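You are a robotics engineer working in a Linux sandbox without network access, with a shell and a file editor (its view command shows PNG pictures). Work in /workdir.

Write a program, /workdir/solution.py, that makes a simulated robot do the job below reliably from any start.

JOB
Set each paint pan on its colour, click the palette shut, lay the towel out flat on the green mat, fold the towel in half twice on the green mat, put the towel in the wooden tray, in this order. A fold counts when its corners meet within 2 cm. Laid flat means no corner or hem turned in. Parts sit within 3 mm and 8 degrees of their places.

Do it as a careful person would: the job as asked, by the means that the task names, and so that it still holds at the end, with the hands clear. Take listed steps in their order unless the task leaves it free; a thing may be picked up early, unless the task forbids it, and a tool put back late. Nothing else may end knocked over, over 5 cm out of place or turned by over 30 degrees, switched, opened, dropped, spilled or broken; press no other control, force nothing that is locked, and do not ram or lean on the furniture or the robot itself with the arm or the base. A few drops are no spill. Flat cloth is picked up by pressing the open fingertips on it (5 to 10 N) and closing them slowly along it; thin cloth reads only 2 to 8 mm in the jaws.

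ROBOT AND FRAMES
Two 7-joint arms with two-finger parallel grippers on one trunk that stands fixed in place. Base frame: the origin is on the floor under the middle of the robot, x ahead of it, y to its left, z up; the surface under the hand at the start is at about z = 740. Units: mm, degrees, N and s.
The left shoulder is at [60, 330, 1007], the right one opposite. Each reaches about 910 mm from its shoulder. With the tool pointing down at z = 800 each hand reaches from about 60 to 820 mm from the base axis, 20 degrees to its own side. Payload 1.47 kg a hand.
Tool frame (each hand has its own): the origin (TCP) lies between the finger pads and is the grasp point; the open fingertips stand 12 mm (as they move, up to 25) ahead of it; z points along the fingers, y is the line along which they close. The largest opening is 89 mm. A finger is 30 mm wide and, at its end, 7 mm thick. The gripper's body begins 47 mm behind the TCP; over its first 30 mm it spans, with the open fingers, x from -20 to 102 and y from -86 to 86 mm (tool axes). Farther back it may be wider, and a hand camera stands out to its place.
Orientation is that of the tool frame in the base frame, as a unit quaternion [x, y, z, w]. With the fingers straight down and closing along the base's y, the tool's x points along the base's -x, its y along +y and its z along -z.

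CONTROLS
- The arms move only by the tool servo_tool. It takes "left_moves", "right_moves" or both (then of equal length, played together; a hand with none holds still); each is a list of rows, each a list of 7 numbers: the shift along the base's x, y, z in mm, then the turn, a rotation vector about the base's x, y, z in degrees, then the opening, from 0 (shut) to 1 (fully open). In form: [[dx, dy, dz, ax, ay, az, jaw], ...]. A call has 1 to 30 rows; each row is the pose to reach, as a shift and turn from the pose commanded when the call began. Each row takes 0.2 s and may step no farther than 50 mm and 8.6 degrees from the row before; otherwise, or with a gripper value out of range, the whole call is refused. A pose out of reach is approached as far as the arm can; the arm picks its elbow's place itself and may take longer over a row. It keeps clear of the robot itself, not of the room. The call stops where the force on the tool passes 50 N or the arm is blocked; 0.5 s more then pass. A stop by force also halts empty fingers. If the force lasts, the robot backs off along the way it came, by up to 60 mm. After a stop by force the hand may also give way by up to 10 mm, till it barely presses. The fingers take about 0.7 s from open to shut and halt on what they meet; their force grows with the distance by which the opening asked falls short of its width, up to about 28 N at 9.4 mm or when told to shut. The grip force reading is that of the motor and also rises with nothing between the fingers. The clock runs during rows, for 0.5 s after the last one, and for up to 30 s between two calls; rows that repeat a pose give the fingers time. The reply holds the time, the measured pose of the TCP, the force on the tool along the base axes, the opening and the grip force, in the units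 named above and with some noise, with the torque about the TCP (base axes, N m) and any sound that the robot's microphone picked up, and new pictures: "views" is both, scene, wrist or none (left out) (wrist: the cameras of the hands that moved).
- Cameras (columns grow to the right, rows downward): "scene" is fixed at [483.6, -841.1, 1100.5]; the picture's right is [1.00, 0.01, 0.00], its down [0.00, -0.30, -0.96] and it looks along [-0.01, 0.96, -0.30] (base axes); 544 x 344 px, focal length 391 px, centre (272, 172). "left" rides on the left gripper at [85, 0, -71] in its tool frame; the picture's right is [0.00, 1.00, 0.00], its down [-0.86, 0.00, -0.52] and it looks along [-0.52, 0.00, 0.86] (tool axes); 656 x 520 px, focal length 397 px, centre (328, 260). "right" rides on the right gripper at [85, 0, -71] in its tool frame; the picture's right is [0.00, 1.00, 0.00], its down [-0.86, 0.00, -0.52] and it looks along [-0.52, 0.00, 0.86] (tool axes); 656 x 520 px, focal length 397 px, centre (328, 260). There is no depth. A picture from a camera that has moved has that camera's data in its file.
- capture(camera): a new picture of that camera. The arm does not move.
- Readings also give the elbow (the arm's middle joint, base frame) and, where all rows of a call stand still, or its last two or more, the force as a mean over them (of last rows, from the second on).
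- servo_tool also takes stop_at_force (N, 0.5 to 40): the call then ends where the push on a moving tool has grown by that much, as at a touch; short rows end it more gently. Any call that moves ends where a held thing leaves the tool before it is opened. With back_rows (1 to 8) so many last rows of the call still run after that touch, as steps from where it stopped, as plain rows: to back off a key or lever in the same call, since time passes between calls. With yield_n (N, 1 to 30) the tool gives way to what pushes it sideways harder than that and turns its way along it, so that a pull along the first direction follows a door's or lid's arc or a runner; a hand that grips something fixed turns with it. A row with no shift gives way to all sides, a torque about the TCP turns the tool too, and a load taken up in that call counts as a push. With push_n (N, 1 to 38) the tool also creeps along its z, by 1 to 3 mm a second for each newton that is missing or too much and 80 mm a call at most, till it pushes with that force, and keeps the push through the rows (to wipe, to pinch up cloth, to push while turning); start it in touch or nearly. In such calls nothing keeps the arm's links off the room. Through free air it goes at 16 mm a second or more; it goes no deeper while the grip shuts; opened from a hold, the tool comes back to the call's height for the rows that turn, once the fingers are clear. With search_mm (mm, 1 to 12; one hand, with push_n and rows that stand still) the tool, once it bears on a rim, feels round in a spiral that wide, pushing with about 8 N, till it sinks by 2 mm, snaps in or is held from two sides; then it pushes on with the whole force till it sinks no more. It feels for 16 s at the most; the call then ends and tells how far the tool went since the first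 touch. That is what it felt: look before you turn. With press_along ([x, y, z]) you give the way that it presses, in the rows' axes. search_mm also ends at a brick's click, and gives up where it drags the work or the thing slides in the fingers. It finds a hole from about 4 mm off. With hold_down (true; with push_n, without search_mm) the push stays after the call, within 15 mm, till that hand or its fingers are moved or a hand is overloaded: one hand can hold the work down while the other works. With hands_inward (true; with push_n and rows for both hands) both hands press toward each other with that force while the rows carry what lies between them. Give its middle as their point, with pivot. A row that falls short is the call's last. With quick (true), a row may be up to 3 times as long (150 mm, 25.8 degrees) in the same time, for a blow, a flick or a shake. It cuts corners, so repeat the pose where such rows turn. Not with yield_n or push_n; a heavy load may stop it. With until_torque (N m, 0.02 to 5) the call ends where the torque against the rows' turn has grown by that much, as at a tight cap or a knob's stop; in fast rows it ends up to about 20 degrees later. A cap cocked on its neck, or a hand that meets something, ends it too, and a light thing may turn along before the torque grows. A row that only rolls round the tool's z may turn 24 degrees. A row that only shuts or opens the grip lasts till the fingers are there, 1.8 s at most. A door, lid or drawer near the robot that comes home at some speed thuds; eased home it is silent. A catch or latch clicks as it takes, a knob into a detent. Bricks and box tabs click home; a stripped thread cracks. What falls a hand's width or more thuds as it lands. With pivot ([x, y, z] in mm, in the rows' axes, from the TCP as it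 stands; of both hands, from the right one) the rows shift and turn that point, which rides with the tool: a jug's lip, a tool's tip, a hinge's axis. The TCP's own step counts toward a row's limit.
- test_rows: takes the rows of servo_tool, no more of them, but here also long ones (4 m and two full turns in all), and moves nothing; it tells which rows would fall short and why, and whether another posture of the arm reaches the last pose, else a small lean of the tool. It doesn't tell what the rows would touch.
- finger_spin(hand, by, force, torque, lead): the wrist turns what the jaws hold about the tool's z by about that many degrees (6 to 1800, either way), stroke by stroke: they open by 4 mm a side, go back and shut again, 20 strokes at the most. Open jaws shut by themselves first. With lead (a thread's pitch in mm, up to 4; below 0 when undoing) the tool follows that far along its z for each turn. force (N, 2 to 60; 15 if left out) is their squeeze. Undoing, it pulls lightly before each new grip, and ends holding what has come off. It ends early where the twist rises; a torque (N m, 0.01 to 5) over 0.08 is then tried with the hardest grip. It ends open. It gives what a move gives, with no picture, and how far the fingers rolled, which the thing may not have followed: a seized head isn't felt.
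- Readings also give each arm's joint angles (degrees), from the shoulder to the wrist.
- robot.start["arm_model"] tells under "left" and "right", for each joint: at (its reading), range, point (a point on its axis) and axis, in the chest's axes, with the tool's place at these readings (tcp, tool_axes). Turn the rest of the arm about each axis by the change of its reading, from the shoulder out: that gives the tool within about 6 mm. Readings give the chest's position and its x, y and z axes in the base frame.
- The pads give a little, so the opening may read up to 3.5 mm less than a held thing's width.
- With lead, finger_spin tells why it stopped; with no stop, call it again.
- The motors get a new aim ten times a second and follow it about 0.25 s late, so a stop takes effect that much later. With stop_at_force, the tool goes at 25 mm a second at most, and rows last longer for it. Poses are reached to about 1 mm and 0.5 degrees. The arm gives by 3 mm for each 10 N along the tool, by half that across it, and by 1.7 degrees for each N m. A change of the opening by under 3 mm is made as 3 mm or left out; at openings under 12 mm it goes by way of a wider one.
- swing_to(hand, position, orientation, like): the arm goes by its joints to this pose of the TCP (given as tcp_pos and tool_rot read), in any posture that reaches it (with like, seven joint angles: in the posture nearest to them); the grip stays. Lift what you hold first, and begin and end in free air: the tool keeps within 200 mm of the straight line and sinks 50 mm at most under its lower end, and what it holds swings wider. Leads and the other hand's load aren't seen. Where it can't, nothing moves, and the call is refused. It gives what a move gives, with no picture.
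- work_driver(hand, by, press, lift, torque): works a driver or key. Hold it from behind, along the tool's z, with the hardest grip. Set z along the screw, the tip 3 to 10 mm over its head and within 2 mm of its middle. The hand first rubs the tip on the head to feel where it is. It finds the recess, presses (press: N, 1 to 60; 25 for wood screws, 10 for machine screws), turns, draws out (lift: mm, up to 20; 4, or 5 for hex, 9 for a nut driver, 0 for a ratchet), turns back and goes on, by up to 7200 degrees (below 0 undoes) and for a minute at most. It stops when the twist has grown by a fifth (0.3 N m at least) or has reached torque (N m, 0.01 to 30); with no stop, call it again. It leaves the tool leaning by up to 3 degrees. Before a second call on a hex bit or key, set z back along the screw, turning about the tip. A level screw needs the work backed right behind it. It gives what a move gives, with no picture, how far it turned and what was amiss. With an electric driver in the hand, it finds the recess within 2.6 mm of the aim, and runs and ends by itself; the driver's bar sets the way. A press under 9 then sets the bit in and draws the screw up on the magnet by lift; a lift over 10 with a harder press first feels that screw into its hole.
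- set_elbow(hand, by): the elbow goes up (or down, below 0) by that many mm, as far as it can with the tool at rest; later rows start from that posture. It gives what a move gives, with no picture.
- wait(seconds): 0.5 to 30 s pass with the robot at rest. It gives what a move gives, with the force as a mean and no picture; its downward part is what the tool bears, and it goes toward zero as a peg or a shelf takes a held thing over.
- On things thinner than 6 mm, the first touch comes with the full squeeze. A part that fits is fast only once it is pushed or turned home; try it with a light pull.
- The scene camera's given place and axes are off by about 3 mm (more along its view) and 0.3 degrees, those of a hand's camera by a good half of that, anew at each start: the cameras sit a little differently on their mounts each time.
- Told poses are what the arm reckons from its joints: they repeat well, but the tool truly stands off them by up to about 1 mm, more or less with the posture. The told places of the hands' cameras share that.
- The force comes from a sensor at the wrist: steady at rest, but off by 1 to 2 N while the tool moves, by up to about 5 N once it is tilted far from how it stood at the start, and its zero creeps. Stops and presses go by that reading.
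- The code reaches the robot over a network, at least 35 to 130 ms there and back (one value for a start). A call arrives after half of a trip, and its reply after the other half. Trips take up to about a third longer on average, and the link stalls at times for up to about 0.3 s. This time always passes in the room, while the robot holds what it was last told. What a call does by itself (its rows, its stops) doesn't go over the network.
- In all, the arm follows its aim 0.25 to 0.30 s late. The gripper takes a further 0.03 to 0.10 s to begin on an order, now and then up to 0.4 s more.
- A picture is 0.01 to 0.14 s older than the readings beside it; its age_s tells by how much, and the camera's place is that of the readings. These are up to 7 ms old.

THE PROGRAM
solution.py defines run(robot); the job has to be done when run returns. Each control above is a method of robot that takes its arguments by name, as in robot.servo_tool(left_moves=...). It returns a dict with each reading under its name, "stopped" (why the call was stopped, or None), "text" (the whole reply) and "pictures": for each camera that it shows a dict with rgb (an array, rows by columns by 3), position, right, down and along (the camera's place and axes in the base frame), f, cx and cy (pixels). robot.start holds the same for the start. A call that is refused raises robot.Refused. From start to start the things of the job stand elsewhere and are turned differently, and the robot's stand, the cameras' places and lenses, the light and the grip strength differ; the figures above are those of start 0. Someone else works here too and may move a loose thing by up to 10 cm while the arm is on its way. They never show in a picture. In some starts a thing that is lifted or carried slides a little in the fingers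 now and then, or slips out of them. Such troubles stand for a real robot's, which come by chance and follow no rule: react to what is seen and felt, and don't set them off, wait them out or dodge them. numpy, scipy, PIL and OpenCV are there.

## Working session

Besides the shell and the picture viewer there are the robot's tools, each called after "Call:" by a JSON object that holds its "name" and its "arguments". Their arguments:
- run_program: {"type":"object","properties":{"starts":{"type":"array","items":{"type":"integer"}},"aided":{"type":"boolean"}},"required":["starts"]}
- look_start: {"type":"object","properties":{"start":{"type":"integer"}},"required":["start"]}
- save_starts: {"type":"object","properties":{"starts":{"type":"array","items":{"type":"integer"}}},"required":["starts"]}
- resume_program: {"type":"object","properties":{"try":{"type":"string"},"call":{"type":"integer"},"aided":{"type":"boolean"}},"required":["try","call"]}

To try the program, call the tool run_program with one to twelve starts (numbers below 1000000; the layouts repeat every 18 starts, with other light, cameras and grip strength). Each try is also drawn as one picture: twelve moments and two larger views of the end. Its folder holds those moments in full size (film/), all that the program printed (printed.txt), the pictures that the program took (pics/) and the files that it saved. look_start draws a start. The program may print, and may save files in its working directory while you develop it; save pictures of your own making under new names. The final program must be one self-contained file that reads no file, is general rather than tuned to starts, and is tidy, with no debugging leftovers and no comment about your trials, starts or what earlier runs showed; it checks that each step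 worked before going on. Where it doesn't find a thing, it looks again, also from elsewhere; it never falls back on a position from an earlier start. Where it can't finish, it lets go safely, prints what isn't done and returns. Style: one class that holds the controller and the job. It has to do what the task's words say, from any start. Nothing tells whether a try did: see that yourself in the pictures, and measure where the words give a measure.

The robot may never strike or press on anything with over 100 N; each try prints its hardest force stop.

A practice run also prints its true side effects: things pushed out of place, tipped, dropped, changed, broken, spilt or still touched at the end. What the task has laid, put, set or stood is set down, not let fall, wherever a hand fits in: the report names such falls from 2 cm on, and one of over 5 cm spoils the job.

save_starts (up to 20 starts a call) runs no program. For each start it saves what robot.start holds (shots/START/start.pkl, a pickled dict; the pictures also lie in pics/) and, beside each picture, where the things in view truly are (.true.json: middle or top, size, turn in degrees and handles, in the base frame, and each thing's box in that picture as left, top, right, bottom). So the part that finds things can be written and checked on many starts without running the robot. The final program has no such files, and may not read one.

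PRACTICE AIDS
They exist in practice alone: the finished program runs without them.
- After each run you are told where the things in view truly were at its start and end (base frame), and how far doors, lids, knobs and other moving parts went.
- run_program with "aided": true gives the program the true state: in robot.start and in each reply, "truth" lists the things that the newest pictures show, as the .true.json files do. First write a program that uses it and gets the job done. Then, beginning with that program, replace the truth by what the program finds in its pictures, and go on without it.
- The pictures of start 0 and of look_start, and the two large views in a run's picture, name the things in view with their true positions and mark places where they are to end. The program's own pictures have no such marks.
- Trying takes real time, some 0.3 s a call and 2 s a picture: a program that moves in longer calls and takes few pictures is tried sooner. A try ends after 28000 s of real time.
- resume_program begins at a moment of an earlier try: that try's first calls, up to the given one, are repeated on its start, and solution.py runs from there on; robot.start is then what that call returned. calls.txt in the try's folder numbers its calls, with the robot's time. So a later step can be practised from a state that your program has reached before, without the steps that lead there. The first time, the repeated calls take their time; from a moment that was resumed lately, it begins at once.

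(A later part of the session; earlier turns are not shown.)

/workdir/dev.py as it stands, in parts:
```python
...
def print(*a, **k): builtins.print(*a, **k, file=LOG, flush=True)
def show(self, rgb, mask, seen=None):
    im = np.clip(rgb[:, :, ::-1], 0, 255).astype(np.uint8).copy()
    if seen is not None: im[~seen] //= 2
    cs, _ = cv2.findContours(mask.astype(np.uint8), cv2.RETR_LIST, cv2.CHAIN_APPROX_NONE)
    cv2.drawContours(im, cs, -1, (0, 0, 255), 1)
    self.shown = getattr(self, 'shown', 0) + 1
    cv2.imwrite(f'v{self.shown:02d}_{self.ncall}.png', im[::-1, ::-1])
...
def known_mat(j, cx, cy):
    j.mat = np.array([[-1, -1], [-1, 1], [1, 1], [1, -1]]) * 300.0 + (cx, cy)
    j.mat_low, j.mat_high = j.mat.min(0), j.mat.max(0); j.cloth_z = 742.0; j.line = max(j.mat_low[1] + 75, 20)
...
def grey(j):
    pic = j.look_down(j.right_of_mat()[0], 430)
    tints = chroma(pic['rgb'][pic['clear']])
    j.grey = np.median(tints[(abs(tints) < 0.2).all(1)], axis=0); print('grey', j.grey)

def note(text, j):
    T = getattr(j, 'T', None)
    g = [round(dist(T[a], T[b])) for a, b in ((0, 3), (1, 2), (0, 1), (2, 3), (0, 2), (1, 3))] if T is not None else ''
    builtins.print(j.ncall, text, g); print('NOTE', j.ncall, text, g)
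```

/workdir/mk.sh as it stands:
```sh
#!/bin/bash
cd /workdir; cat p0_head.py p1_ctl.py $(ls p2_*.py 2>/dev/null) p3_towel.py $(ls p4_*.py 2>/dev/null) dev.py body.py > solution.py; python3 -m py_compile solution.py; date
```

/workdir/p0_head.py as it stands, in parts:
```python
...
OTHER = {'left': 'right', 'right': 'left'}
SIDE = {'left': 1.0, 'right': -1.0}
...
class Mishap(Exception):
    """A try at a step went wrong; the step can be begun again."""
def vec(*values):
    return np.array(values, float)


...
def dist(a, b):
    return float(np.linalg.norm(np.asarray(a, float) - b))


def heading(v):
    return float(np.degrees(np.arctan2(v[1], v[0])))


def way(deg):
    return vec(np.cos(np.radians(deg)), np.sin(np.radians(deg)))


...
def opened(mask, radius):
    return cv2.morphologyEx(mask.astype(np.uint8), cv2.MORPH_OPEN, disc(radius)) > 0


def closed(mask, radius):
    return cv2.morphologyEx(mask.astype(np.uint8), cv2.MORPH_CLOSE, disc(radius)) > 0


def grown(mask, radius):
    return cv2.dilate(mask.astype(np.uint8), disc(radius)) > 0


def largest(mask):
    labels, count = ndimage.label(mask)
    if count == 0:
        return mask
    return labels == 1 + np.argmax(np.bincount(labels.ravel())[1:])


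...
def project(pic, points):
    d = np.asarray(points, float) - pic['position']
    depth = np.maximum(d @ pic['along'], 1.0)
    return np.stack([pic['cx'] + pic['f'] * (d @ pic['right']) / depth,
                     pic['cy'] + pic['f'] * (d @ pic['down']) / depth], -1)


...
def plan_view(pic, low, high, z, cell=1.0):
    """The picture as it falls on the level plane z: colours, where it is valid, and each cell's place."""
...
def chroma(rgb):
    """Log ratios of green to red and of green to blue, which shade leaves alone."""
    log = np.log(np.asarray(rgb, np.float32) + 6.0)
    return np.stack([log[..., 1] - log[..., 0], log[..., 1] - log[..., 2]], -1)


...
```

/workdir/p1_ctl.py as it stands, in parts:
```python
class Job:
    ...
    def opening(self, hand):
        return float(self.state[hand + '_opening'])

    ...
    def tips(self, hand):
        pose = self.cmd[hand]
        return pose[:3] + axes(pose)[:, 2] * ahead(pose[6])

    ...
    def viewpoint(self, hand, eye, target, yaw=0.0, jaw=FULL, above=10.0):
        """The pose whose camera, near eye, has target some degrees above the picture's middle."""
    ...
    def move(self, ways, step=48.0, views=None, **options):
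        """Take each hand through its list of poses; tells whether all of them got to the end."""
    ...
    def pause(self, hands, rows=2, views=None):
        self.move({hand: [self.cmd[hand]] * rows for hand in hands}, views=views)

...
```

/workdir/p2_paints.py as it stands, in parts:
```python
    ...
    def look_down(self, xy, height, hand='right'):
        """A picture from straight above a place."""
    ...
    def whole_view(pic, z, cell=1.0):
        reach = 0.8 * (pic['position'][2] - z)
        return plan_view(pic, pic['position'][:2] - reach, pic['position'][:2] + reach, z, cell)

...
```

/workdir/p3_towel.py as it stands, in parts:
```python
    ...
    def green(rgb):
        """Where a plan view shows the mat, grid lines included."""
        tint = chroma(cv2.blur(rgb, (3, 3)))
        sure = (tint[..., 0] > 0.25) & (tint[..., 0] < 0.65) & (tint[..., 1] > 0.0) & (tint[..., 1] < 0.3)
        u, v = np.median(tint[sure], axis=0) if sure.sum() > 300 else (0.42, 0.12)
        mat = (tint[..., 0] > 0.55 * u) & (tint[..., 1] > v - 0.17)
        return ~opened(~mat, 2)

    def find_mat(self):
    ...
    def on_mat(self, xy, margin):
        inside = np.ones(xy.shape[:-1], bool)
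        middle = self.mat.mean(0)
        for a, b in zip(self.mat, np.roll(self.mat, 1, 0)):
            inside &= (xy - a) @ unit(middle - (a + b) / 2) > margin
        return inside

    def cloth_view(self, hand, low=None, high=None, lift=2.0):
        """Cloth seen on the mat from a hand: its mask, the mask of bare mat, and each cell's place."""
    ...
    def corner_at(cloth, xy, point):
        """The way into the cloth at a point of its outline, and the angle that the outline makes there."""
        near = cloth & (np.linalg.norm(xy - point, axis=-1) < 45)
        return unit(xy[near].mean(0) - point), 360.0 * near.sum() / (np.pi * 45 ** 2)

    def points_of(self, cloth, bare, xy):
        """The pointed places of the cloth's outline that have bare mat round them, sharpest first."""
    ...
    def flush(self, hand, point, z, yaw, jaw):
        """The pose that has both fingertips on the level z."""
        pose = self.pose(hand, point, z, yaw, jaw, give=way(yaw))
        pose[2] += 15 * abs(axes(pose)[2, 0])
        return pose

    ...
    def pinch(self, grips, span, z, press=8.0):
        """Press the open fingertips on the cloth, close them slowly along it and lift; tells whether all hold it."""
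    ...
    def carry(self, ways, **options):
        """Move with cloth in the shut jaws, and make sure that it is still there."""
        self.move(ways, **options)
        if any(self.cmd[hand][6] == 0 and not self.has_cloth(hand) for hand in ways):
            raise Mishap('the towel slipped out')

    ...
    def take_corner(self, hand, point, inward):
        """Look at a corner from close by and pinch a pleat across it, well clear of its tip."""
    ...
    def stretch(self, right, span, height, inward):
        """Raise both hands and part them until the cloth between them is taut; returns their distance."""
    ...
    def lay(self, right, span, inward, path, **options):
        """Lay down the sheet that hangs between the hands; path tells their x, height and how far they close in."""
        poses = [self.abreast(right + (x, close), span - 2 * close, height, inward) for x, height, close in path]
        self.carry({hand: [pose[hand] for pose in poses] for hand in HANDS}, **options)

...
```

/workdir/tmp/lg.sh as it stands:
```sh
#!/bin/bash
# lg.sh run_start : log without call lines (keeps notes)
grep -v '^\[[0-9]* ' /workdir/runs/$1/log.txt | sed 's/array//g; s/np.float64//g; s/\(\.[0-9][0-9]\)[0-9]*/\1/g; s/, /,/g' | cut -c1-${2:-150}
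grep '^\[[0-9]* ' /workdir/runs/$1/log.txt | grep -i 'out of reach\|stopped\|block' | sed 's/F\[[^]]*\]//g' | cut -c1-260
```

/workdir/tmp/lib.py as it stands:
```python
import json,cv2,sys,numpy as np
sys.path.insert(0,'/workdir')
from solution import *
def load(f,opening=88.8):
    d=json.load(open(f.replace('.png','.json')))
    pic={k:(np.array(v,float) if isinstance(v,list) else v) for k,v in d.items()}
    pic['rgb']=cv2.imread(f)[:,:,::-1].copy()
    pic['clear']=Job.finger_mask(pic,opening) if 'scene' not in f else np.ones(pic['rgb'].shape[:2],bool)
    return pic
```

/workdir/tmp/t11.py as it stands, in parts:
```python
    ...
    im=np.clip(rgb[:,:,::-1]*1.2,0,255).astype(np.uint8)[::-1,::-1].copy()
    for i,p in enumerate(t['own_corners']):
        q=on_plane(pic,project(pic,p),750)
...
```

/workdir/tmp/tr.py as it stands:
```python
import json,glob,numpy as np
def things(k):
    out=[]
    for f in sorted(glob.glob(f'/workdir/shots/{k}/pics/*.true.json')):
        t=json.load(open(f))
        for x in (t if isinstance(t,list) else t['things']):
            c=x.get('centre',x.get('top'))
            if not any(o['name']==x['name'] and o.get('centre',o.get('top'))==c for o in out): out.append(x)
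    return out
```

View /workdir/tmp/m.png

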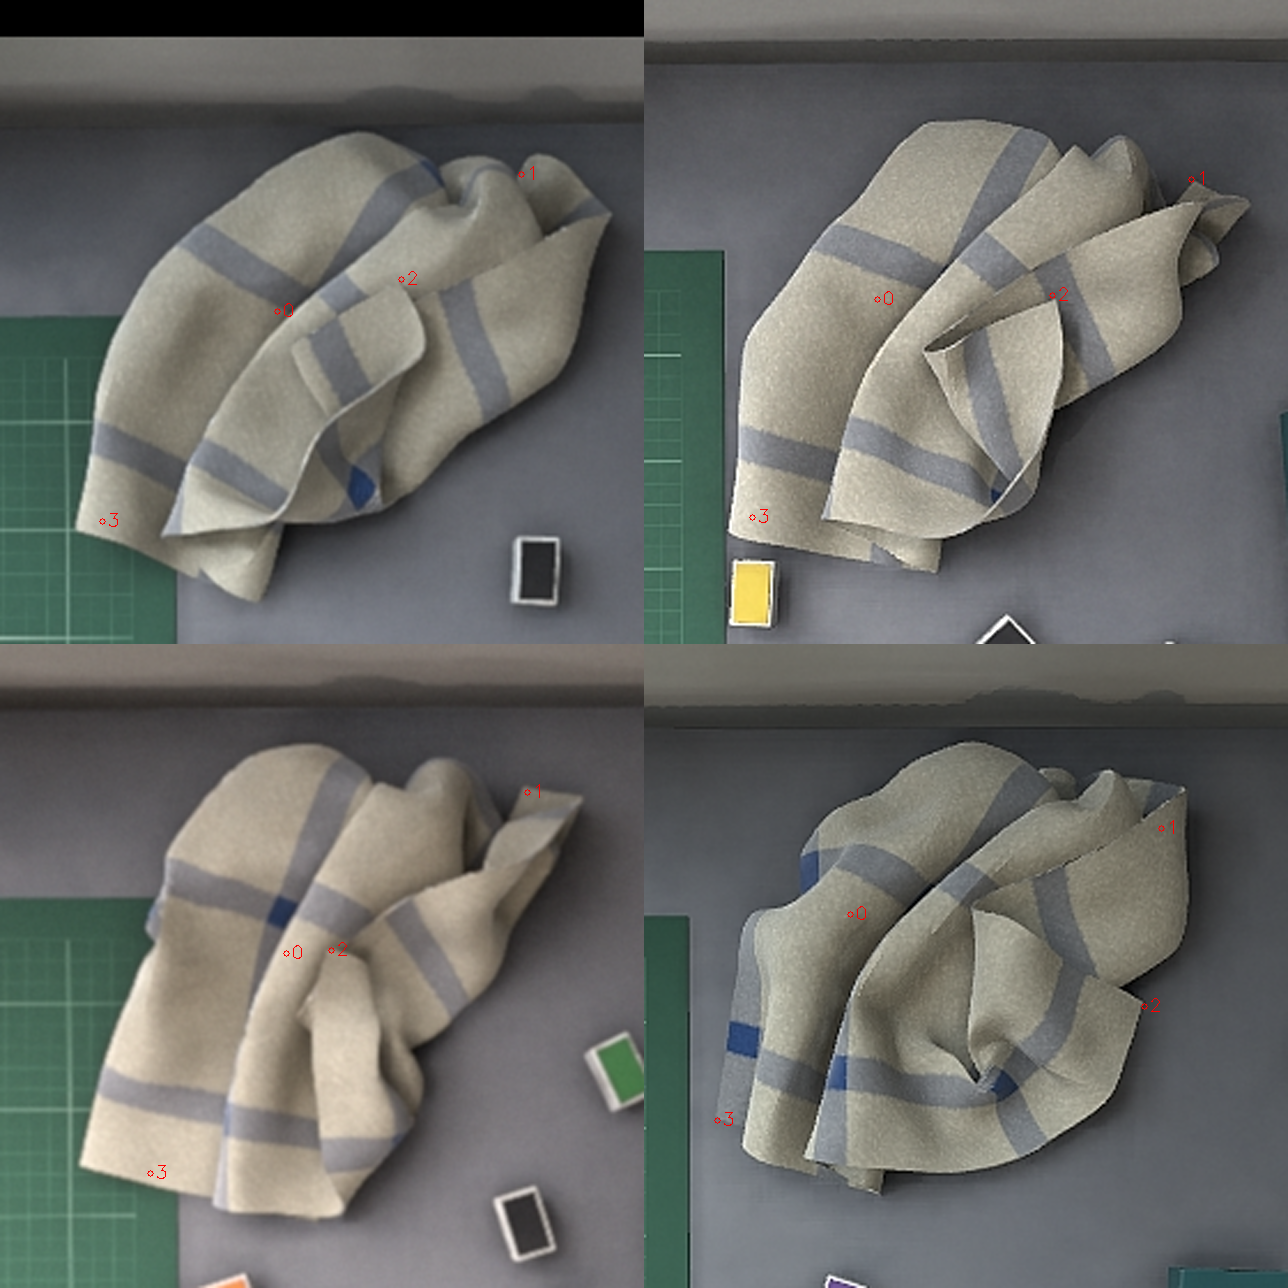

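```bash
cd /workdir; grep -n -A14 "def unpinch" runs/026_start0/solution.py; grep -n -B1 -A22 "def look_down\|def whole_view\|def right_of_mat" p2_paints.py | head -70
```

```text
551:def unpinch(j, hands, span=48.0, press=3.0):
552-    base = {h: (j.tips(h)[:2], j.cmd[h][3]) for h in hands}
553-    def pose(h, jaw, height=0.0, rub=0.0):
554-        p, yaw = base[h]
555-        return j.flush(h, p + rub * way(yaw), j.cloth_z + height, yaw, jaw)
556-    j.move({h: [pose(h, 0, 1.5), pose(h, 0, 1.5)] + [pose(h, jw, 1.5, 0.6 * (-1) ** k) for k, jw in enumerate((14, 23, 32, 41, span, span, span))] for h in hands})
557-    j.move({h: [pose(h, span, 8), pose(h, span, 70)] for h in hands}, step=36)
558-
559-def fold1(j, q):
560-    R, L = (q[0] + q[1]) / 2, (q[2] + q[3]) / 2
561-    u = unit(L - R)
562-    R, L = R + 16 * u, L - 16 * u
563-    j.pinch({'right': (R, heading(-u)), 'left': (L, heading(u))})
564-    half = dist(R, L) / 2 + 1.5
565-    mid = (R + L) / 2
3-
4:    def look_down(self, xy, height, hand='right'):
5-        """A picture from straight above a place."""
6-        if self.tips(hand)[2] < self.table + 100:
7-            self.move({hand: self.shifted(hand, dz=60)})
8-        self.move({hand: self.viewpoint(hand, vec(*xy, self.table + height), vec(*xy, self.table), above=0)},
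9-                  views='wrist')
10-        pic = self.picture(hand)
11-        self.untwist(hand)
12-        return pic
13-
14:    def right_of_mat(self):
15-        """Places to look down on, one after another, for the things that lie to the right of the mat."""
16-        middle = vec(self.mat[:, 0].mean() + 70, self.mat_low[1] - 110)
17-        return [middle + shift for shift in ((0, 0), (-110, -130), (110, -130), (60, 110), (-150, 60))]
18-
19-    @staticmethod
20:    def whole_view(pic, z, cell=1.0):
21-        reach = 0.8 * (pic['position'][2] - z)
22-        return plan_view(pic, pic['position'][:2] - reach, pic['position'][:2] + reach, z, cell)
23-
24-    def ground(self, place, along):
25-        """The height of what the palette or its lid lies on, at points along it; an end may be on the mat."""
26-        ends = [2.0 * self.on_mat(placed(place, (end, 0)), 2) for end in (-LID[0] / 2, LID[0] / 2)]
27-        return self.table + np.interp(along, (-LID[0] / 2, LID[0] / 2), ends)
28-
29-    def fit_palette(self, pic, guess):
30-        """The palette's place, from the edges of its white frame and of its empty wells."""
31-        frame = border(FRAME, gap=2.0)
32-        edges = np.concatenate([frame] + [frame[frame[:, 2] != 0]] * 2 + [
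33-            border(WELL, (PITCH * (k - WELLS // 2), 0), 2.0) * (1, 1, -1, -1) for k in range(self.filled, WELLS)])
34-        white = np.log(pic['rgb'].min(2) + 25.0) / 0.6
35-        return fit_edges(pic, white, edges, guess, self.ground(guess, edges[:, 0]) + FRAME_TOP, (4.0, 2.0),
36-                         wall=FRAME_TOP - PAN_SEAT)
37-
38-    def find_palette(self, pic):
39-        rgb, seen, xy = self.whole_view(pic, self.table + FRAME_TOP, 1.5)
40-        white = np.where(seen, rgb.min(2), np.median(rgb.min(2)[seen]))
41-        grid = np.stack(np.meshgrid(*[np.arange(-92, 93, 1.5)] * 2, indexing='ij'), -1)
42-        found = []
```

```bash
cd /workdir; cat > tmp/hc.py <<'E'
import sys; sys.path.insert(0,'tmp')
from lib import *
import glob
from tr import things
M={0:(490,305),2:(490,305),4:(490,305),5:(490,305),13:(490,305),15:(490,305),1:(540,255),3:(490,205),7:(490,205),9:(490,205),10:(490,205),11:(490,205),16:(490,205),6:(540,205),8:(490,155),12:(490,255),14:(540,155),17:(490,405)}
class R: pass
ims=[]
for k in range(18):
    T=np.array([x for x in things(k) if x['name']=='towel'][0]['own_corners'])
    best=None
    for f in glob.glob(f'runs/0[345]*_start{k}/pics/00*right.png'):
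        d=json.load(open(f.replace('.png','.json')))
        if d['along'][2]<-0.95 and d['position'][2]>1100:
            e=dist(d['position'][:2],T[:,:2].mean(0))
            if best is None or e<best[0]: best=(e,f)
    if best is None: continue
    pic=load(best[1]); j=Job.__new__(Job); j.table=740.; known_mat(j,*M[k])
    tints = chroma(pic['rgb'][pic['clear']]); j.grey = np.median(tints[(abs(tints) < 0.2).all(1)], axis=0)
    c=T[3,:2]+(60,-60)
    rgb,seen,xy=plan_view(pic,c-130,c+130,752,1.0)
    tint = chroma(cv2.blur(rgb, (5, 5))) - j.grey
    beige = (tint[..., 1] > 0.06) & (abs(tint[..., 0] + 0.05) < 0.1)
    cloth = seen & np.where(j.on_mat(xy, 12), ~j.green(rgb), beige)
    cloth = largest(opened(closed(opened(cloth, 4), 16), 8))
    im=np.clip(rgb[:,:,::-1]*1.2,0,255).astype(np.uint8).copy()
    cs,_=cv2.findContours(cloth.astype(np.uint8),cv2.RETR_LIST,cv2.CHAIN_APPROX_NONE); cv2.drawContours(im,cs,-1,(0,0,255),1)
    p=xy[cloth][np.argmax(xy[cloth]@way(140))]
    inw,ang=Job.corner_at(cloth,xy,p)
    P=lambda q:tuple((q-xy[0,0])[::-1].round().astype(int).tolist())
    cv2.line(im,P(p),P(p+40*inw),(0,255,255),1); cv2.circle(im,P(T[3,:2]),3,(255,0,255),1)
    u=way(heading(inw)+25); m=p+42*inw
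    m=p+44*way(heading(inw)+14)
    for s in(-1,1):
        b=[m+s*a*u+t*15*way(heading(u)+90) for a,t in((22,-1),(22,1),(29,1),(29,-1))]
        cv2.polylines(im,[np.array([P(q) for q in b])],True,(255,255,0),1)
    im=im[::-1,::-1].copy(); cv2.putText(im,f'{k} {heading(inw):.0f} {ang:.0f}',(3,14),0,0.5,(0,255,255),1); ims.append(im)
while len(ims)%5: ims.append(ims[0]*0)
cv2.imwrite('tmp/m.png',np.vstack([np.hstack(ims[i:i+5]) for i in range(0,len(ims),5)]))
E
python3 tmp/hc.py
```

```text
(no output)
```

View /workdir/tmp/m.png

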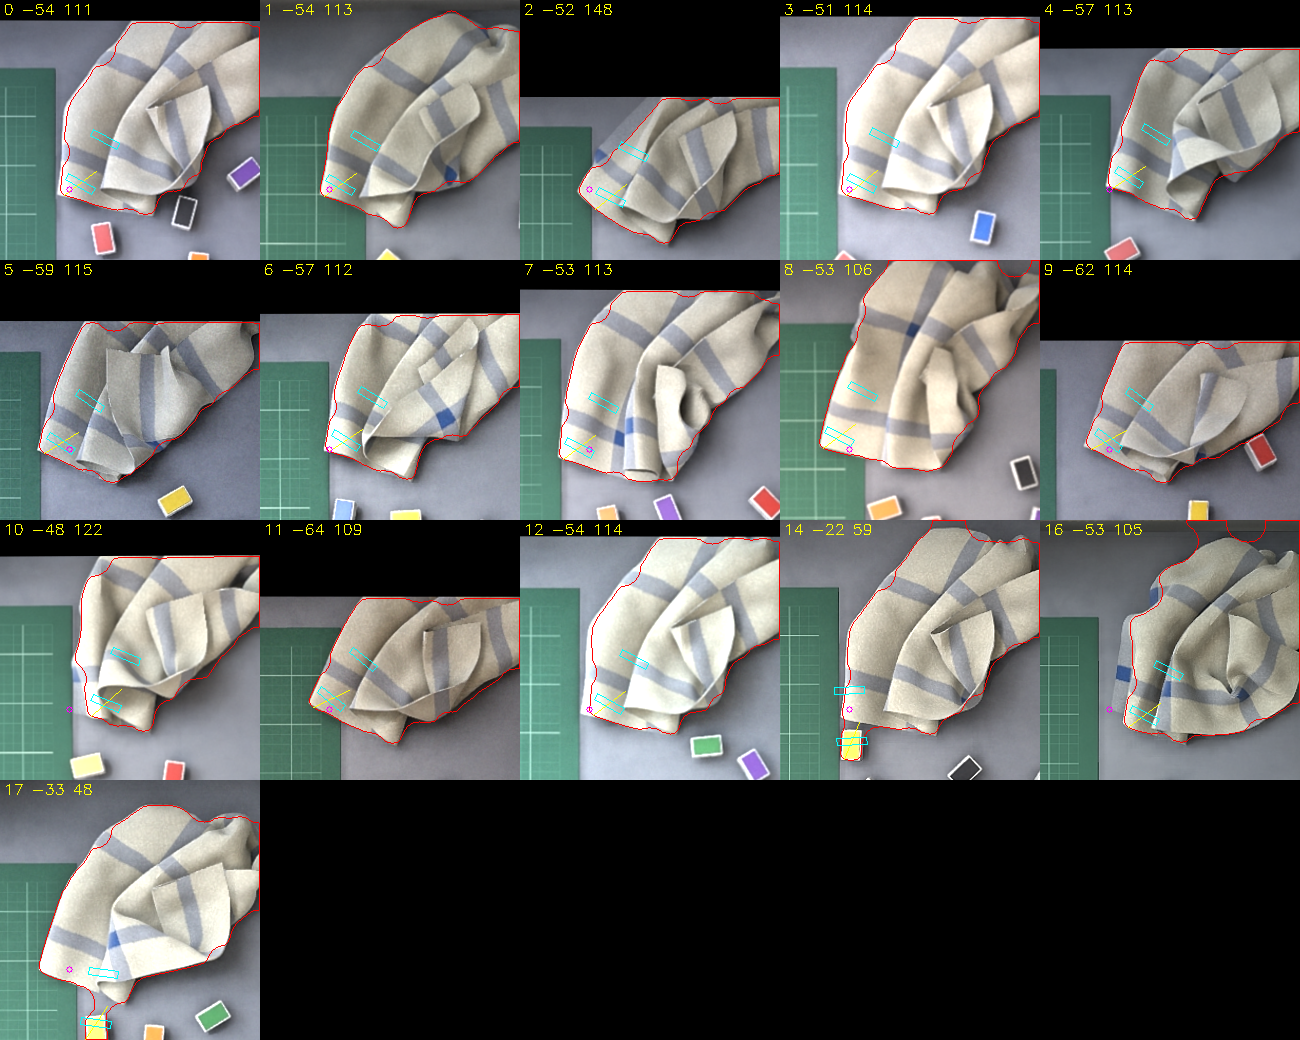

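```bash
cd /workdir; cp body.py tmp/body_towel.py; cat > exp.py <<'E'

def towel_view(self, spot):
    rgb, seen, xy = self.whole_view(self.look_down(spot, 430), self.table + 12, 2.0)
    tint = chroma(cv2.blur(rgb, (3, 3))) - self.grey
    beige = (tint[..., 1] > 0.06) & (tint[..., 1] < 0.4) & (abs(tint[..., 0] + 0.05) < 0.1)
    near = self.on_mat(xy, -80) | self.on_mat(xy + (0, 250), -80) & (xy[..., 0] > self.mat_low[0])
    cloth = seen & near & np.where(self.on_mat(xy, 12), ~self.green(rgb), beige)
    cloth = opened(closed(opened(cloth, 2), 8), 4)
    cloth &= grown(largest(opened(cloth, 14)), 10)
    self.show(rgb, cloth, seen)
    return cloth, xy
Job.towel_view = towel_view

def first(j):
    cloth, xy = j.towel_view(j.mat_low + (470, -70))
    tip = xy[cloth][np.argmax(xy[cloth] @ way(140))]
    inward = heading(j.corner_at(cloth, xy, tip)[0])
    point, yaw = tip + 52 * way(inward + 10), inward + 28 - 90
    j.facing['right'] = -90
    print('first', tip, inward, point)
    j.move({'right': j.flush('right', point, j.table + 100, yaw, 46)})
    ok = j.pinch({'right': (point, yaw)}, 46, j.table + 2)
    j.pause(['right'], 1, views='wrist')
    if not ok: raise Mishap('first')
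    y = max(j.mat_low[1], -80)
    j.carry({'right': [j.pose('right', point + (-30, 30), j.table + 150, yaw),
                       j.pose('right', (620, y + 130), j.table + 330, yaw / 2),
                       j.pose('right', (j.mat_low[0] + 240, y + 300), j.table + 490, 0)]})

def trail(j, hand, length=430):
    free, side = OTHER[hand], SIDE[hand]
    start = j.tips(hand)[:2]
    watch = j.viewpoint(free, vec(start[0] - 30, start[1] - side * 310, j.cloth_z + 400),
                           vec(start[0], start[1] + side * 90, j.cloth_z), above=0)
    j.carry({hand: [j.cmd[hand]] * 2, free: watch}, views='both')
    path = [(0, 25), (70, -20), (215, -160), (280, -175)]
    j.carry({hand: [j.pose(hand, start + (0, side * s), j.cloth_z + max(length + h, 50)) for s, h in path]}, step=40)
    cloth, bare, xy = j.cloth_view(free)
    tip = xy[cloth][np.argmax(-side * xy[cloth][:, 1])]
    print('tip', tip, j.tips(hand), j.corner_at(cloth, xy, tip))
    return tip, j.corner_at(cloth, xy, tip)[0]

def unpinch(j, hands, span=48.0):
    base = {h: (j.tips(h)[:2], j.cmd[h][3]) for h in hands}
    def pose(h, jaw, height=0.0, rub=0.0):
        p, yaw = base[h]
        return j.flush(h, p + rub * way(yaw), j.cloth_z + height, yaw, jaw)
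    j.move({h: [pose(h, 0, 1.5), pose(h, 0, 1.5)] + [pose(h, jw, 1.5, 0.6 * (-1) ** k) for k, jw in enumerate((14, 23, 32, 41, span, span, span))] + [pose(h, span, 8), pose(h, span, 70)] for h in hands}, step=36)

def triangle(j, span):
    right = vec(600, j.line)
    j.lay(right, span, 90, [(-320, 275, 0)] * 2, views='both')
    j.lay(right, span, 90, [(-200, 190, 0), (-70, 65, 0), (-15, 25, 0), (0, 7, 0)], step=36)
    unpinch(j, ['right'])
    held = j.tips('left')[:2]
    middle = vec(480, held[1] - 220)
    j.move({'right': j.viewpoint('right', vec(*middle, j.cloth_z + 420), vec(*middle, j.cloth_z))}, views='wrist')
    print(j.points_of(*j.cloth_view('right')))
E
cat > body.py <<'E'

def run(robot):
    j = Job(robot)
    j.find_mat(); grey(j)
    try:
        first(j)
        j.take_corner('left', *trail(j, 'right'))
        span = j.stretch(vec(290, j.line), 332, 275, 90)
        note(f'SPAN {span:.0f} {j.opening("right")} {j.opening("left")}', j)
        triangle(j, span)
        note('DONE', j)
    except (Unfinished, Mishap) as e:
        builtins.print('UNFINISHED', e)
E
sed -i 's/dev.py body.py/dev.py exp.py body.py/' mk.sh; ./mk.sh
```

```text
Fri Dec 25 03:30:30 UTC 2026
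```

Call:
{"name": "run_program", "arguments": {"starts": [0,1,8,17], "aided": true}}

```text
start 0: the program ran to its end; ended at 54 s after 27 calls; force stops 0; side effects: paint towel is still touched; picture: runs/055_start0/film.png
truly, at the start (base frame, mm): pocket palette middle [465.0, -110.0, 745.0], turned -90.0 degrees; paint pan middle [521.0, -86.0, 747.0], turned -2.0 degrees; paint pan middle [461.0, -230.0, 747.0], turned 122.0 degrees; paint pan middle [640.0, -126.0, 747.0], turned -105.0 degrees; paint pan middle [531.0, -196.0, 747.0], turned -78.0 degrees; paint pan middle [614.0, -45.0, 747.0], turned 100.0 degrees; paint pan middle [585.0, -139.0, 747.0], turned -96.0 degrees; paint pan middle [679.0, -187.0, 747.0], turned -143.0 degrees; palette lid middle [585.0, -259.0, 750.0], turned -178.0 degrees; towel middle [754.0, -119.0, 758.0], its own corners [[761.0, -69.0, 754.0], [821.0, -216.0, 741.0], [757.0, -147.0, 772.0], [662.0, -9.0, 741.0]], 26% lying open; green mat top [490.0, 305.0, 742.0], turned 90.0 degrees; cloth tray top [318.0, -150.0, 745.0], turned -90.0 degrees; wooden tray middle [318.0, -150.0, 752.0], turned -90.0 degrees
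truly, at the end (base frame, mm): pocket palette middle [465.0, -110.0, 745.0], turned -90.0 degrees; paint pan middle [521.0, -86.0, 747.0], turned -2.0 degrees; paint pan middle [461.0, -230.0, 747.0], turned 122.0 degrees; paint pan middle [639.0, -126.0, 747.0], turned -104.0 degrees; paint pan middle [531.0, -196.0, 747.0], turned -78.0 degrees; paint pan middle [614.0, -45.0, 747.0], turned 100.0 degrees; paint pan middle [585.0, -139.0, 747.0], turned -96.0 degrees; paint pan middle [679.0, -187.0, 747.0], turned -143.0 degrees; palette lid middle [585.0, -259.0, 750.0], turned -178.0 degrees; towel middle [443.0, 34.0, 909.0], its own corners [[383.0, -12.0, 801.0], [512.0, 15.0, 743.0], [396.0, 53.0, 913.0], [399.0, 30.0, 995.0]], 12% lying open; green mat top [490.0, 305.0, 742.0], turned 90.0 degrees; cloth tray top [318.0, -150.0, 745.0], turned -90.0 degrees; wooden tray middle [318.0, -150.0, 752.0], turned -90.0 degrees
UNFINISHED the corner cannot be pinched up

start 1: the program ran to its end; ended at 54 s after 27 calls; force stops 0; side effects: paint towel is still touched; picture: runs/055_start1/film.png
truly, at the start (base frame, mm): pocket palette middle [517.0, -116.0, 747.0], turned -96.0 degrees; paint pan middle [602.0, -154.0, 747.0], turned -149.0 degrees; paint pan middle [668.0, -65.0, 747.0], turned -131.0 degrees; paint pan middle [720.0, -211.0, 747.0], turned -93.0 degrees; paint pan middle [567.0, -265.0, 747.0], turned -78.0 degrees; paint pan middle [587.0, -88.0, 747.0], turned -101.0 degrees; paint pan middle [641.0, -228.0, 747.0], turned -9.0 degrees; paint pan middle [656.0, -133.0, 747.0], turned -54.0 degrees; palette lid middle [591.0, -335.0, 750.0], turned 2.0 degrees; towel middle [826.0, -130.0, 758.0],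 its own corners [[838.0, -93.0, 751.0], [905.0, -207.0, 741.0], [840.0, -149.0, 783.0], [743.0, -10.0, 743.0]], 27% lying open; green mat top [540.0, 255.0, 742.0], turned 90.0 degrees; cloth tray top [368.0, -200.0, 745.0], turned -90.0 degrees; wooden tray middle [368.0, -200.0, 752.0], turned -90.0 degrees
truly, at the end (base frame, mm): pocket palette middle [517.0, -116.0, 747.0], turned -96.0 degrees; paint pan middle [668.0, -65.0, 747.0], turned -131.0 degrees; paint pan middle [720.0, -211.0, 747.0], turned -93.0 degrees; paint pan middle [567.0, -265.0, 747.0], turned -78.0 degrees; paint pan middle [587.0, -88.0, 747.0], turned -101.0 degrees; paint pan middle [656.0, -133.0, 747.0], turned -54.0 degrees; towel middle [497.0, -13.0, 882.0], its own corners [[396.0, -14.0, 764.0], [587.0, 5.0, 743.0], [428.0, -16.0, 903.0], [445.0, -44.0, 963.0]], 11% lying open; green mat top [540.0, 255.0, 742.0], turned 90.0 degrees; cloth tray top [368.0, -200.0, 745.0], turned -90.0 degrees; wooden tray middle [368.0, -200.0, 752.0], turned -90.0 degrees
UNFINISHED the corner cannot be pinched up

start 8: the program ran to its end; ended at 57 s after 24 calls; force stops 0; side effects: paint towel is still touched; picture: runs/055_start8/film.png
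truly, at the start (base frame, mm): pocket palette middle [465.0, -260.0, 745.0], turned -90.0 degrees; paint pan middle [522.0, -208.0, 747.0], turned -89.0 degrees; paint pan middle [529.0, -255.0, 747.0], turned 24.0 degrees; paint pan middle [636.0, -307.0, 747.0], turned -73.0 degrees; paint pan middle [706.0, -352.0, 747.0], turned 116.0 degrees; paint pan middle [577.0, -216.0, 747.0], turned 101.0 degrees; paint pan middle [600.0, -167.0, 747.0], turned -162.0 degrees; paint pan middle [585.0, -324.0, 747.0], turned -102.0 degrees; palette lid middle [568.0, -400.0, 750.0], turned 0.0 degrees; towel middle [759.0, -222.0, 757.0], its own corners [[765.0, -195.0, 741.0], [840.0, -308.0, 742.0], [755.0, -219.0, 781.0], [662.0, -131.0, 743.0]], 26% lying open; green mat top [490.0, 155.0, 742.0], turned 90.0 degrees; cloth tray top [318.0, -300.0, 745.0], turned -90.0 degrees; wooden tray middle [318.0, -300.0, 752.0], turned -90.0 degrees
truly, at the end (base frame, mm): pocket palette middle [465.0, -260.0, 745.0], turned -90.0 degrees; paint pan middle [522.0, -208.0, 747.0], turned -89.0 degrees; paint pan middle [529.0, -255.0, 747.0], turned 24.0 degrees; paint pan middle [636.0, -307.0, 747.0], turned -73.0 degrees; paint pan middle [706.0, -352.0, 747.0], turned 116.0 degrees; paint pan middle [577.0, -216.0, 747.0], turned 101.0 degrees; paint pan middle [600.0, -167.0, 747.0], turned -162.0 degrees; paint pan middle [585.0, -324.0, 747.0], turned -102.0 degrees; palette lid middle [568.0, -400.0, 750.0], turned 0.0 degrees; towel middle [549.0, 199.0, 748.0], its own corners [[429.0, 168.0, 746.0], [597.0, 372.0, 745.0], [379.0, 225.0, 743.0], [614.0, 0.0, 743.0]], 45% lying open; green mat top [490.0, 155.0, 742.0], turned 90.0 degrees; stamp holder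 middle [325.0, 615.0, 750.0], turned -90.0 degrees; fabric stamp middle [242.0, 515.0, 766.0], turned -76.0 degrees; fabric stamp middle [242.0, 580.0, 766.0], turned -83.0 degrees
19 SPAN 324 3.5 4.5 [191, 115, 232, 276, 175, 313]
23 DONE [250, 263, 264, 325, 76, 372]

start 17: the program ran to its end; ended at 63 s after 24 calls; force stops 0; side effects: paint towel is still touched; picture: runs/055_start17/film.png
truly, at the start (base frame, mm): pocket palette middle [465.0, -10.0, 745.0], turned -90.0 degrees; paint pan middle [554.0, 90.0, 747.0], turned 70.0 degrees; paint pan middle [619.0, 84.0, 747.0], turned -86.0 degrees; paint pan middle [592.0, -210.0, 747.0], turned -66.0 degrees; paint pan middle [634.0, -33.0, 747.0], turned 32.0 degrees; paint pan middle [531.0, 22.0, 747.0], turned 47.0 degrees; paint pan middle [610.0, 27.0, 747.0], turned -96.0 degrees; paint pan middle [581.0, -72.0, 747.0], turned -79.0 degrees; palette lid middle [562.0, -146.0, 750.0], turned 2.0 degrees; towel middle [758.0, 4.0, 759.0], its own corners [[744.0, 9.0, 741.0], [821.0, -92.0, 742.0], [775.0, -38.0, 787.0], [681.0, 112.0, 743.0]], 26% lying open; green mat top [490.0, 405.0, 742.0], turned 90.0 degrees; cloth tray top [318.0, -50.0, 745.0], turned -90.0 degrees; wooden tray middle [318.0, -50.0, 752.0], turned -90.0 degrees
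truly, at the end (base frame, mm): pocket palette middle [465.0, -10.0, 745.0], turned -90.0 degrees; paint pan middle [554.0, 90.0, 747.0], turned 70.0 degrees; paint pan middle [619.0, 84.0, 747.0], turned -86.0 degrees; paint pan middle [592.0, -210.0, 747.0], turned -66.0 degrees; paint pan middle [634.0, -33.0, 747.0], turned 32.0 degrees; paint pan middle [531.0, 22.0, 747.0], turned 47.0 degrees; paint pan middle [610.0, 27.0, 747.0], turned -96.0 degrees; paint pan middle [581.0, -72.0, 747.0], turned -79.0 degrees; palette lid middle [562.0, -146.0, 750.0], turned 2.0 degrees; towel middle [589.0, 352.0, 749.0], its own corners [[648.0, 449.0, 771.0], [600.0, 536.0, 746.0], [411.0, 348.0, 743.0], [645.0, 266.0, 755.0]], 44% lying open; green mat top [490.0, 405.0, 742.0], turned 90.0 degrees; cloth tray top [318.0, -50.0, 745.0], turned -90.0 degrees; folded t-shirt middle [510.0, 862.0, 771.0], turned -89.0 degrees; folded t-shirt middle [518.0, 867.0, 750.0], turned -91.0 degrees; craft basket middle [765.0, 895.0, 775.0], turned -90.0 degrees; stamped t-shirt middle [769.0, 903.0, 781.0], its own corners (two of the hem, then the upper outer ends) [[689.0, 915.0, 745.0], [773.0, 930.0, 745.0], [790.0, 802.0, 745.0], [715.0, 979.0, 746.0]], the middle of its top edge [852.0, 834.0, 746.0], 16% lying open
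19 SPAN 327 2.0 2.4 [180, 191, 98, 179, 101, 222]
23 DONE [184, 267, 102, 248, 259, 274]
```

```bash
cd /workdir; for k in 0 1 8 17; do echo == $k; bash tmp/lg.sh 055_start$k | tail -n +5 | cut -c1-150 | head -16; done; ls runs/055_start0/pics/*.png runs/055_start8/pics/*.png | xargs -n1 basename | tr '\n' ' '; ls runs/055_start{0,8}/v*
```

```text
== 0
first [654.34  -2.16] -55.05 [691.07 -38.96]
PINCH 46 [('right',2.4)]
    TOWEL [[759,-60,749],[822,-214,744],[741,-142,758],[714,-9,741]] 0.27 804.0 [68,109,166,137,84,232]
    TOWEL [[351,279,994],[511,298,952],[393,336,1125],[402,314,1187]] 0.12 1262.0 [203,213,167,66,149,260]
tip [431.  84.] [432.  28. 997.] (([ 0.34,-0.93]),(118.60))
    TOWEL [[371,-28,776],[519,51,743],[389,52,883],[394,21,968]] 0.12 1029.0 [199,191,171,91,135,259]
corner left [431.  84.] [ 0.34 -0.94] [(([461., 72.]),([-0.54,-0.83]),(86.07)),(([402., 30.]),([0.99,0.11]),(93.48))]
PINCH 46 [('left',0.0)]
    TOWEL [[373,-22,788],[513,43,743],[399,36,894],[396,25,980]] 0.13 1043.0 [199,189,161,87,124,265]
corner left [461.  72.] [-0.55 -0.84] [(([453., 75.]),([-0.28,-0.95]),(112.95))]
PINCH 54 [('left',0.0)]
    TOWEL [[374,-17,801],[510,27,743],[401,41,909],[400,29,993]] 0.12 1058.0 [199,199,154,85,126,273]
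corner left [453.  75.] [-0.28 -0.96] [(([458., 71.]),([-0.33,-0.94]),(114.70))]
PINCH 60 [('left',0.0)]
[15 servo t=39.1 +3.8 real 15] l 433.6 107.9 876.7 18.1 4.2 -4.8 49.2  g0 q[-9,-3,39,42] left hand out of reach, approached as far as the arm can: row
[16 servo t=40.8 +1.7 real 6] l 433.8 105.8 875.7 17.1 4.1 -5 46  g0 q[-9,-3,39,42] left hand out of reach, approached as far as the arm can: row 1 (r
== 1
first [735.18  -5.22] -55.15 [771.84 -42.09]
PINCH 46 [('right',2.8)]
    TOWEL [[833,-92,751],[903,-211,742],[834,-137,775],[753,8,762]] 0.28 815.0 [129,106,138,167,51,266]
    TOWEL [[435,290,987],[577,273,969],[438,260,1137],[460,252,1177]] 0.1 1272.0 [195,218,144,46,153,240]
tip [586.  42.] [484. -18. 997.] (([-0.04,-0.99]),(94.89))
    TOWEL [[398,-18,764],[595,16,743],[434,-10,899],[445,-44,963]] 0.11 1031.0 [206,226,201,73,140,273]
corner left [586.  42.] [-0.05 -1.  ] [(([609., -5.]),([-0.99,-0.00]),(84.42))]
PINCH 46 [('left',0.0)]
    TOWEL [[398,-15,763],[590,10,743],[428,-19,904],[445,-44,963]] 0.11 1031.0 [207,230,195,66,144,269]
corner left [609.  -5.] [-1. -0.] [(([600., -4.]),([-0.99, 0.06]),(81.71))]
PINCH 54 [('left',0.0)]
    TOWEL [[398,-16,763],[589,9,743],[427,-18,903],[445,-44,963]] 0.11 1031.0 [207,229,194,68,143,268]
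corner left [600.  -4.] [-1.    0.07] [(([599., -7.]),([-0.99, 0.07]),(81.88))]
PINCH 60 [('left',0.0)]
[15 servo t=40.5 +3.2 real 14] l 575.8 39.9 867.1 -2.3 2.4 -2.7 45.9  g0 q[9,28,23,34] left hand out of reach, approached as far as the arm can: row 1
[16 servo t=42.6 +2.1 real 9] l 572.4 26.9 852 -27.5 1.5 -1.8 45.9  g0 q[-12,43,54,26] left hand out of reach, approached as far as the arm can: row 4
== 8
first [ 661. -106.] -50.32 [ 700.64 -139.64]
PINCH 46 [('right',3.8)]
    TOWEL [[763,-198,742],[841,-305,744],[749,-212,772],[695,-136,743]] 0.25 790.0 [92,134,132,98,36,223]
    TOWEL [[430,214,1005],[473,234,837],[527,192,926],[436,211,1203]] 0.13 1240.0 [198,112,175,292,127,369]
tip [439.94 144.19] [431.94 -60.         997.        ] (([ 0.56,-0.82]),(104.00))
    TOWEL [[422,-82,777],[440,147,745],[517,61,743],[431,-73,968]] 0.19 1011.0 [191,115,232,276,175,313]
corner left [440. 144.] [ 0.56 -0.83] [(([440.94,145.19]),([ 0.56,-0.82]),(97.04))]
PINCH 46 [('left',3.5)]
stretch 332 2.95
NOTE 19 SPAN 324 3.5 4.5 [191,115,232,276,175,313]
    TOWEL [[226,180,873],[276,364,993],[259,251,799],[279,10,986]] 0.25 1030.0 [211,225,225,306,108,354]
    TOWEL [[429,168,746],[597,372,745],[379,225,743],[614,0,743]] 0.45 770.0 [250,263,264,325,76,372]
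[(([610.94,-16.80]),([-0.21 , 0.97]),(85.67)),(([378.94,225.19]),([ 0.99,-0.03]),(96.53)),(([571.94,438.19]),([ 0.86 ,-0.50]),(92.06))]
NOTE 23 DONE [250,263,264,325,76,372]
== 17
first [677.74 139.94] -59.92 [711.21 100.15]
PINCH 46 [('right',2.0)]
    TOWEL [[744,10,741],[820,-92,743],[773,-33,784],[686,115,743]] 0.26 797.0 [120,86,127,177,67,247]
    TOWEL [[450,411,976],[476,381,858],[492,375,955],[449,413,1154]] 0.14 1247.0 [178,98,124,207,59,299]
tip [428. 273.] [432. 128. 997.] (([-0.09,-0.99]),(131.45))
    TOWEL [[425,179,746],[437,276,751],[469,88,741],[461,128,915]] 0.2 1009.0 [180,191,98,179,101,222]
corner left [428. 273.] [-0.09 -1.  ] [(([436.,276.]),([-0.25,-0.96]),(107.06))]
PINCH 46 [('left',2.4)]
stretch 332 1.51
NOTE 19 SPAN 327 2.0 2.4 [180,191,98,179,101,222]
    TOWEL [[322,444,1009],[281,531,997],[257,366,827],[321,248,997]] 0.3 1031.0 [196,238,97,217,208,286]
    TOWEL [[648,449,771],[600,536,746],[411,348,743],[645,266,755]] 0.44 771.0 [184,267,102,248,259,274]
[(([410.,348.]),([0.99,0.06]),(94.04)),(([631.,182.]),([-0.44, 0.89]),(94.72)),(([574.,582.]),([0.88,0.47]),(110.34))]
NOTE 23 DONE [184,267,102,248,259,274]
000_left.png 000_right.png 000_scene.png 002_left.png 007_right.png 008_right.png 015_right.png 018_left.png 018_right.png 018_scene.png 020_left.png 021_left.png 026_left.png 031_left.png 000_left.png 000_right.png 000_scene.png 002_left.png 007_right.png 008_right.png 015_right.png 018_left.png 018_right.png 018_scene.png 020_left.png 021_left.png 028_left.png 028_right.png 028_scene.png 032_right.png runs/055_start0/v01_6.png
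runs/055_start0/v02_14.png
runs/055_start0/v03_15.png
runs/055_start0/v04_19.png
runs/055_start0/v05_23.png
runs/055_start8/v01_6.png
runs/055_start8/v02_14.png
runs/055_start8/v03_15.png
runs/055_start8/v04_23.png
```

```bash
cd /workdir; python3 - <<'E'
import sys; sys.path.insert(0,'tmp')
from lib import *
ims=[];im2=[]
for k,T in ((0,[[351,279,994],[511,298,952],[393,336,1125],[402,314,1187]]),(1,[[435,290,987],[577,273,969],[438,260,1137],[460,252,1177]]),(8,[[430,214,1005],[473,234,837],[527,192,926],[436,211,1203]]),(17,[[450,411,976],[476,381,858],[492,375,955],[449,413,1154]])):
    T=np.array(T,float)
    for cam,out,r,sc in (('scene',ims,(55,90),2.9),('left',im2,None,0.49)):
        pic=load(f'runs/055_start{k}/pics/018_{cam}.png')
        im=pic['rgb'][:,:,::-1].copy()
        if r:
            c=project(pic,vec(*T[:,:2].mean(0),1050)).astype(int)
            im=cv2.copyMakeBorder(im,200,200,200,200,0)[c[1]+200-r[1]:c[1]+200+r[1],c[0]+200-r[0]:c[0]+200+r[0]]
            im=cv2.resize(im,None,fx=sc,fy=sc,interpolation=cv2.INTER_CUBIC)
            for i,p in enumerate(project(pic,T)):
                q=((p-c+r)*sc).astype(int); cv2.circle(im,tuple(q),3,(0,0,255),1); cv2.putText(im,str(i),tuple(q+5),0,0.6,(0,0,255),1)
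        else: im=cv2.resize(im,(319,253),interpolation=cv2.INTER_AREA)
        out.append(im)
cv2.imwrite('tmp/m.png',np.vstack([np.hstack(ims),np.hstack(im2)]))
E
```

```text
(no output)
```

View /workdir/tmp/m.png

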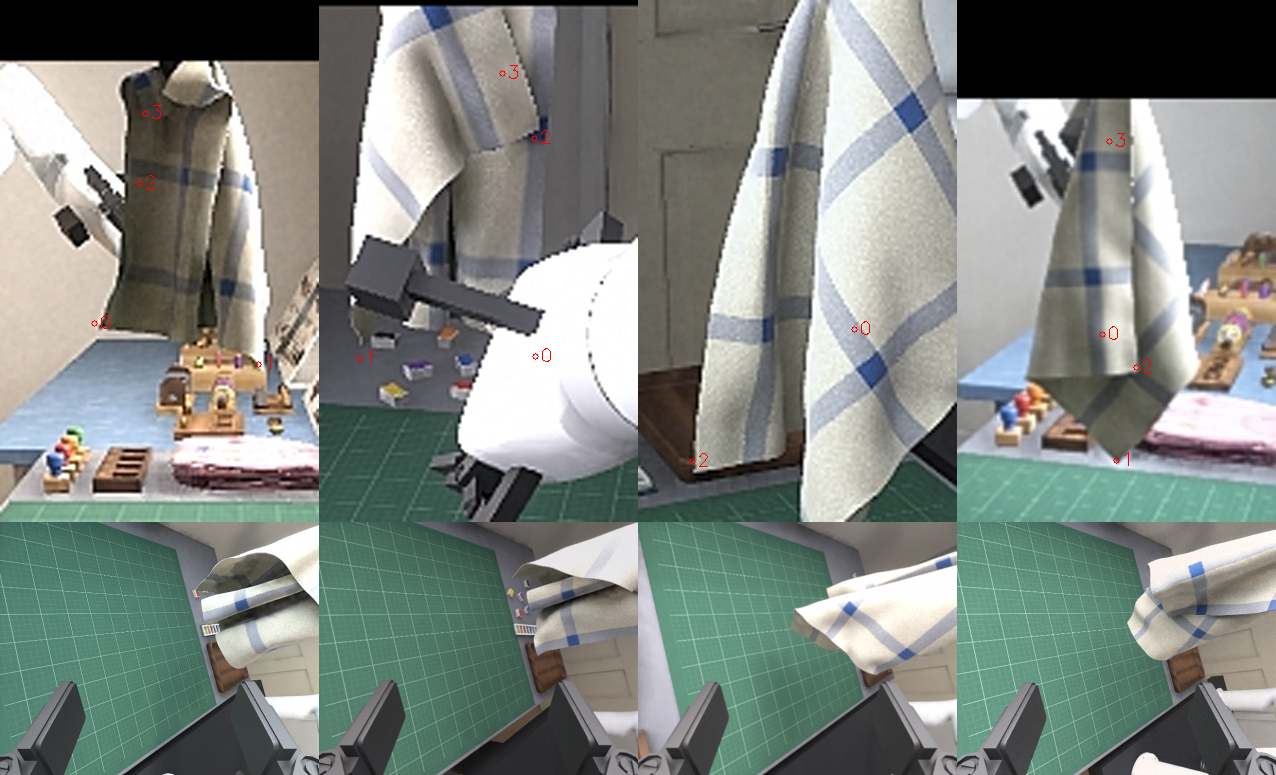

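```bash
cd /workdir; python3 - <<'E'
import pickle
s=pickle.load(open('shots/0/start.pkl','rb'))
m=s['arm_model']['left']
print(m if not isinstance(m,dict) else {k:(v if k!='joints' else [(x['range']) for x in v]) for k,v in m.items()})
E
sed -n 1,24p runs/055_start8/calls.txt | cut -c1-100; ls tmp/*.py | tr '\n' ' '
```

```text
{'at': [40.81, -7.18, -11.62, 117.11, -1.59, 70.01, -150.21], 'range': [[-175.0, 175.0], [-116.0, 118.0], [-175.0, 175.0], [-3.0, 181.0], [-175.0, 175.0], [-95.0, 178.0], [-175.0, 175.0]], 'point': [[60.0, 330.0, 0.0], [60.0, 330.0, 0.0], [32.3, 353.9, 290.7], [77.8, 328.6, 297.1], [381.1, 157.3, 252.4], [381.1, 157.3, 252.4], [446.9, 119.6, 155.3]], 'axis': [[0.0, 0.0, -1.0], [0.6535, 0.7569, 0.0], [0.0946, -0.0817, -0.9922], [0.4888, 0.872, -0.0252], [-0.8151, 0.4668, 0.3431], [0.4973, 0.8676, 0.0008], [0.0008, -0.0014, 1.0]], 'slides': [False, False, False, False, False, False, False], 'tcp': [446.8, 119.9, 5.5], 'tool_axes': [[-1.0, 0.0005, 0.0008], [0.0005, 1.0, 0.0014], [-0.0008, 0.0014, -1.0]]}
1 4.8 s servo_tool
2 5.8 s servo_tool
3 7.7 s servo_tool
4 12.5 s servo_tool
5 13.5 s servo_tool
6 15.6 s servo_tool
7 20.0 s servo_tool
8 22.0 s servo_tool
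9 24.3 s servo_tool
10 25.2 s servo_tool
11 26.0 s servo_tool
12 30.5 s servo_tool
13 32.9 s servo_tool
14 35.5 s servo_tool
15 35.6 s capture
16 38.2 s servo_tool
17 40.3 s servo_tool
18 42.5 s servo_tool
19 43.3 s servo_tool
20 46.1 s servo_tool
21 47.1 s servo_tool
22 51.1 s servo_tool
23 55.2 s servo_tool
24 57.2 s servo_tool
tmp/body027.py tmp/body030.py tmp/body032.py tmp/body034.py tmp/body037.py tmp/body039.py tmp/body040.py tmp/body042.py tmp/body043.py tmp/body045.py tmp/body047.py tmp/body_towel.py tmp/crop.py tmp/hc.py tmp/head_fold.py tmp/lib.py tmp/mo.py tmp/mont.py tmp/p3_old.py tmp/t1.py tmp/t10.py tmp/t11.py tmp/t2.py tmp/t3.py tmp/t5.py tmp/t6.py tmp/t7.py tmp/t8.py tmp/t9.py tmp/tr.py tmp/tri.py 
```

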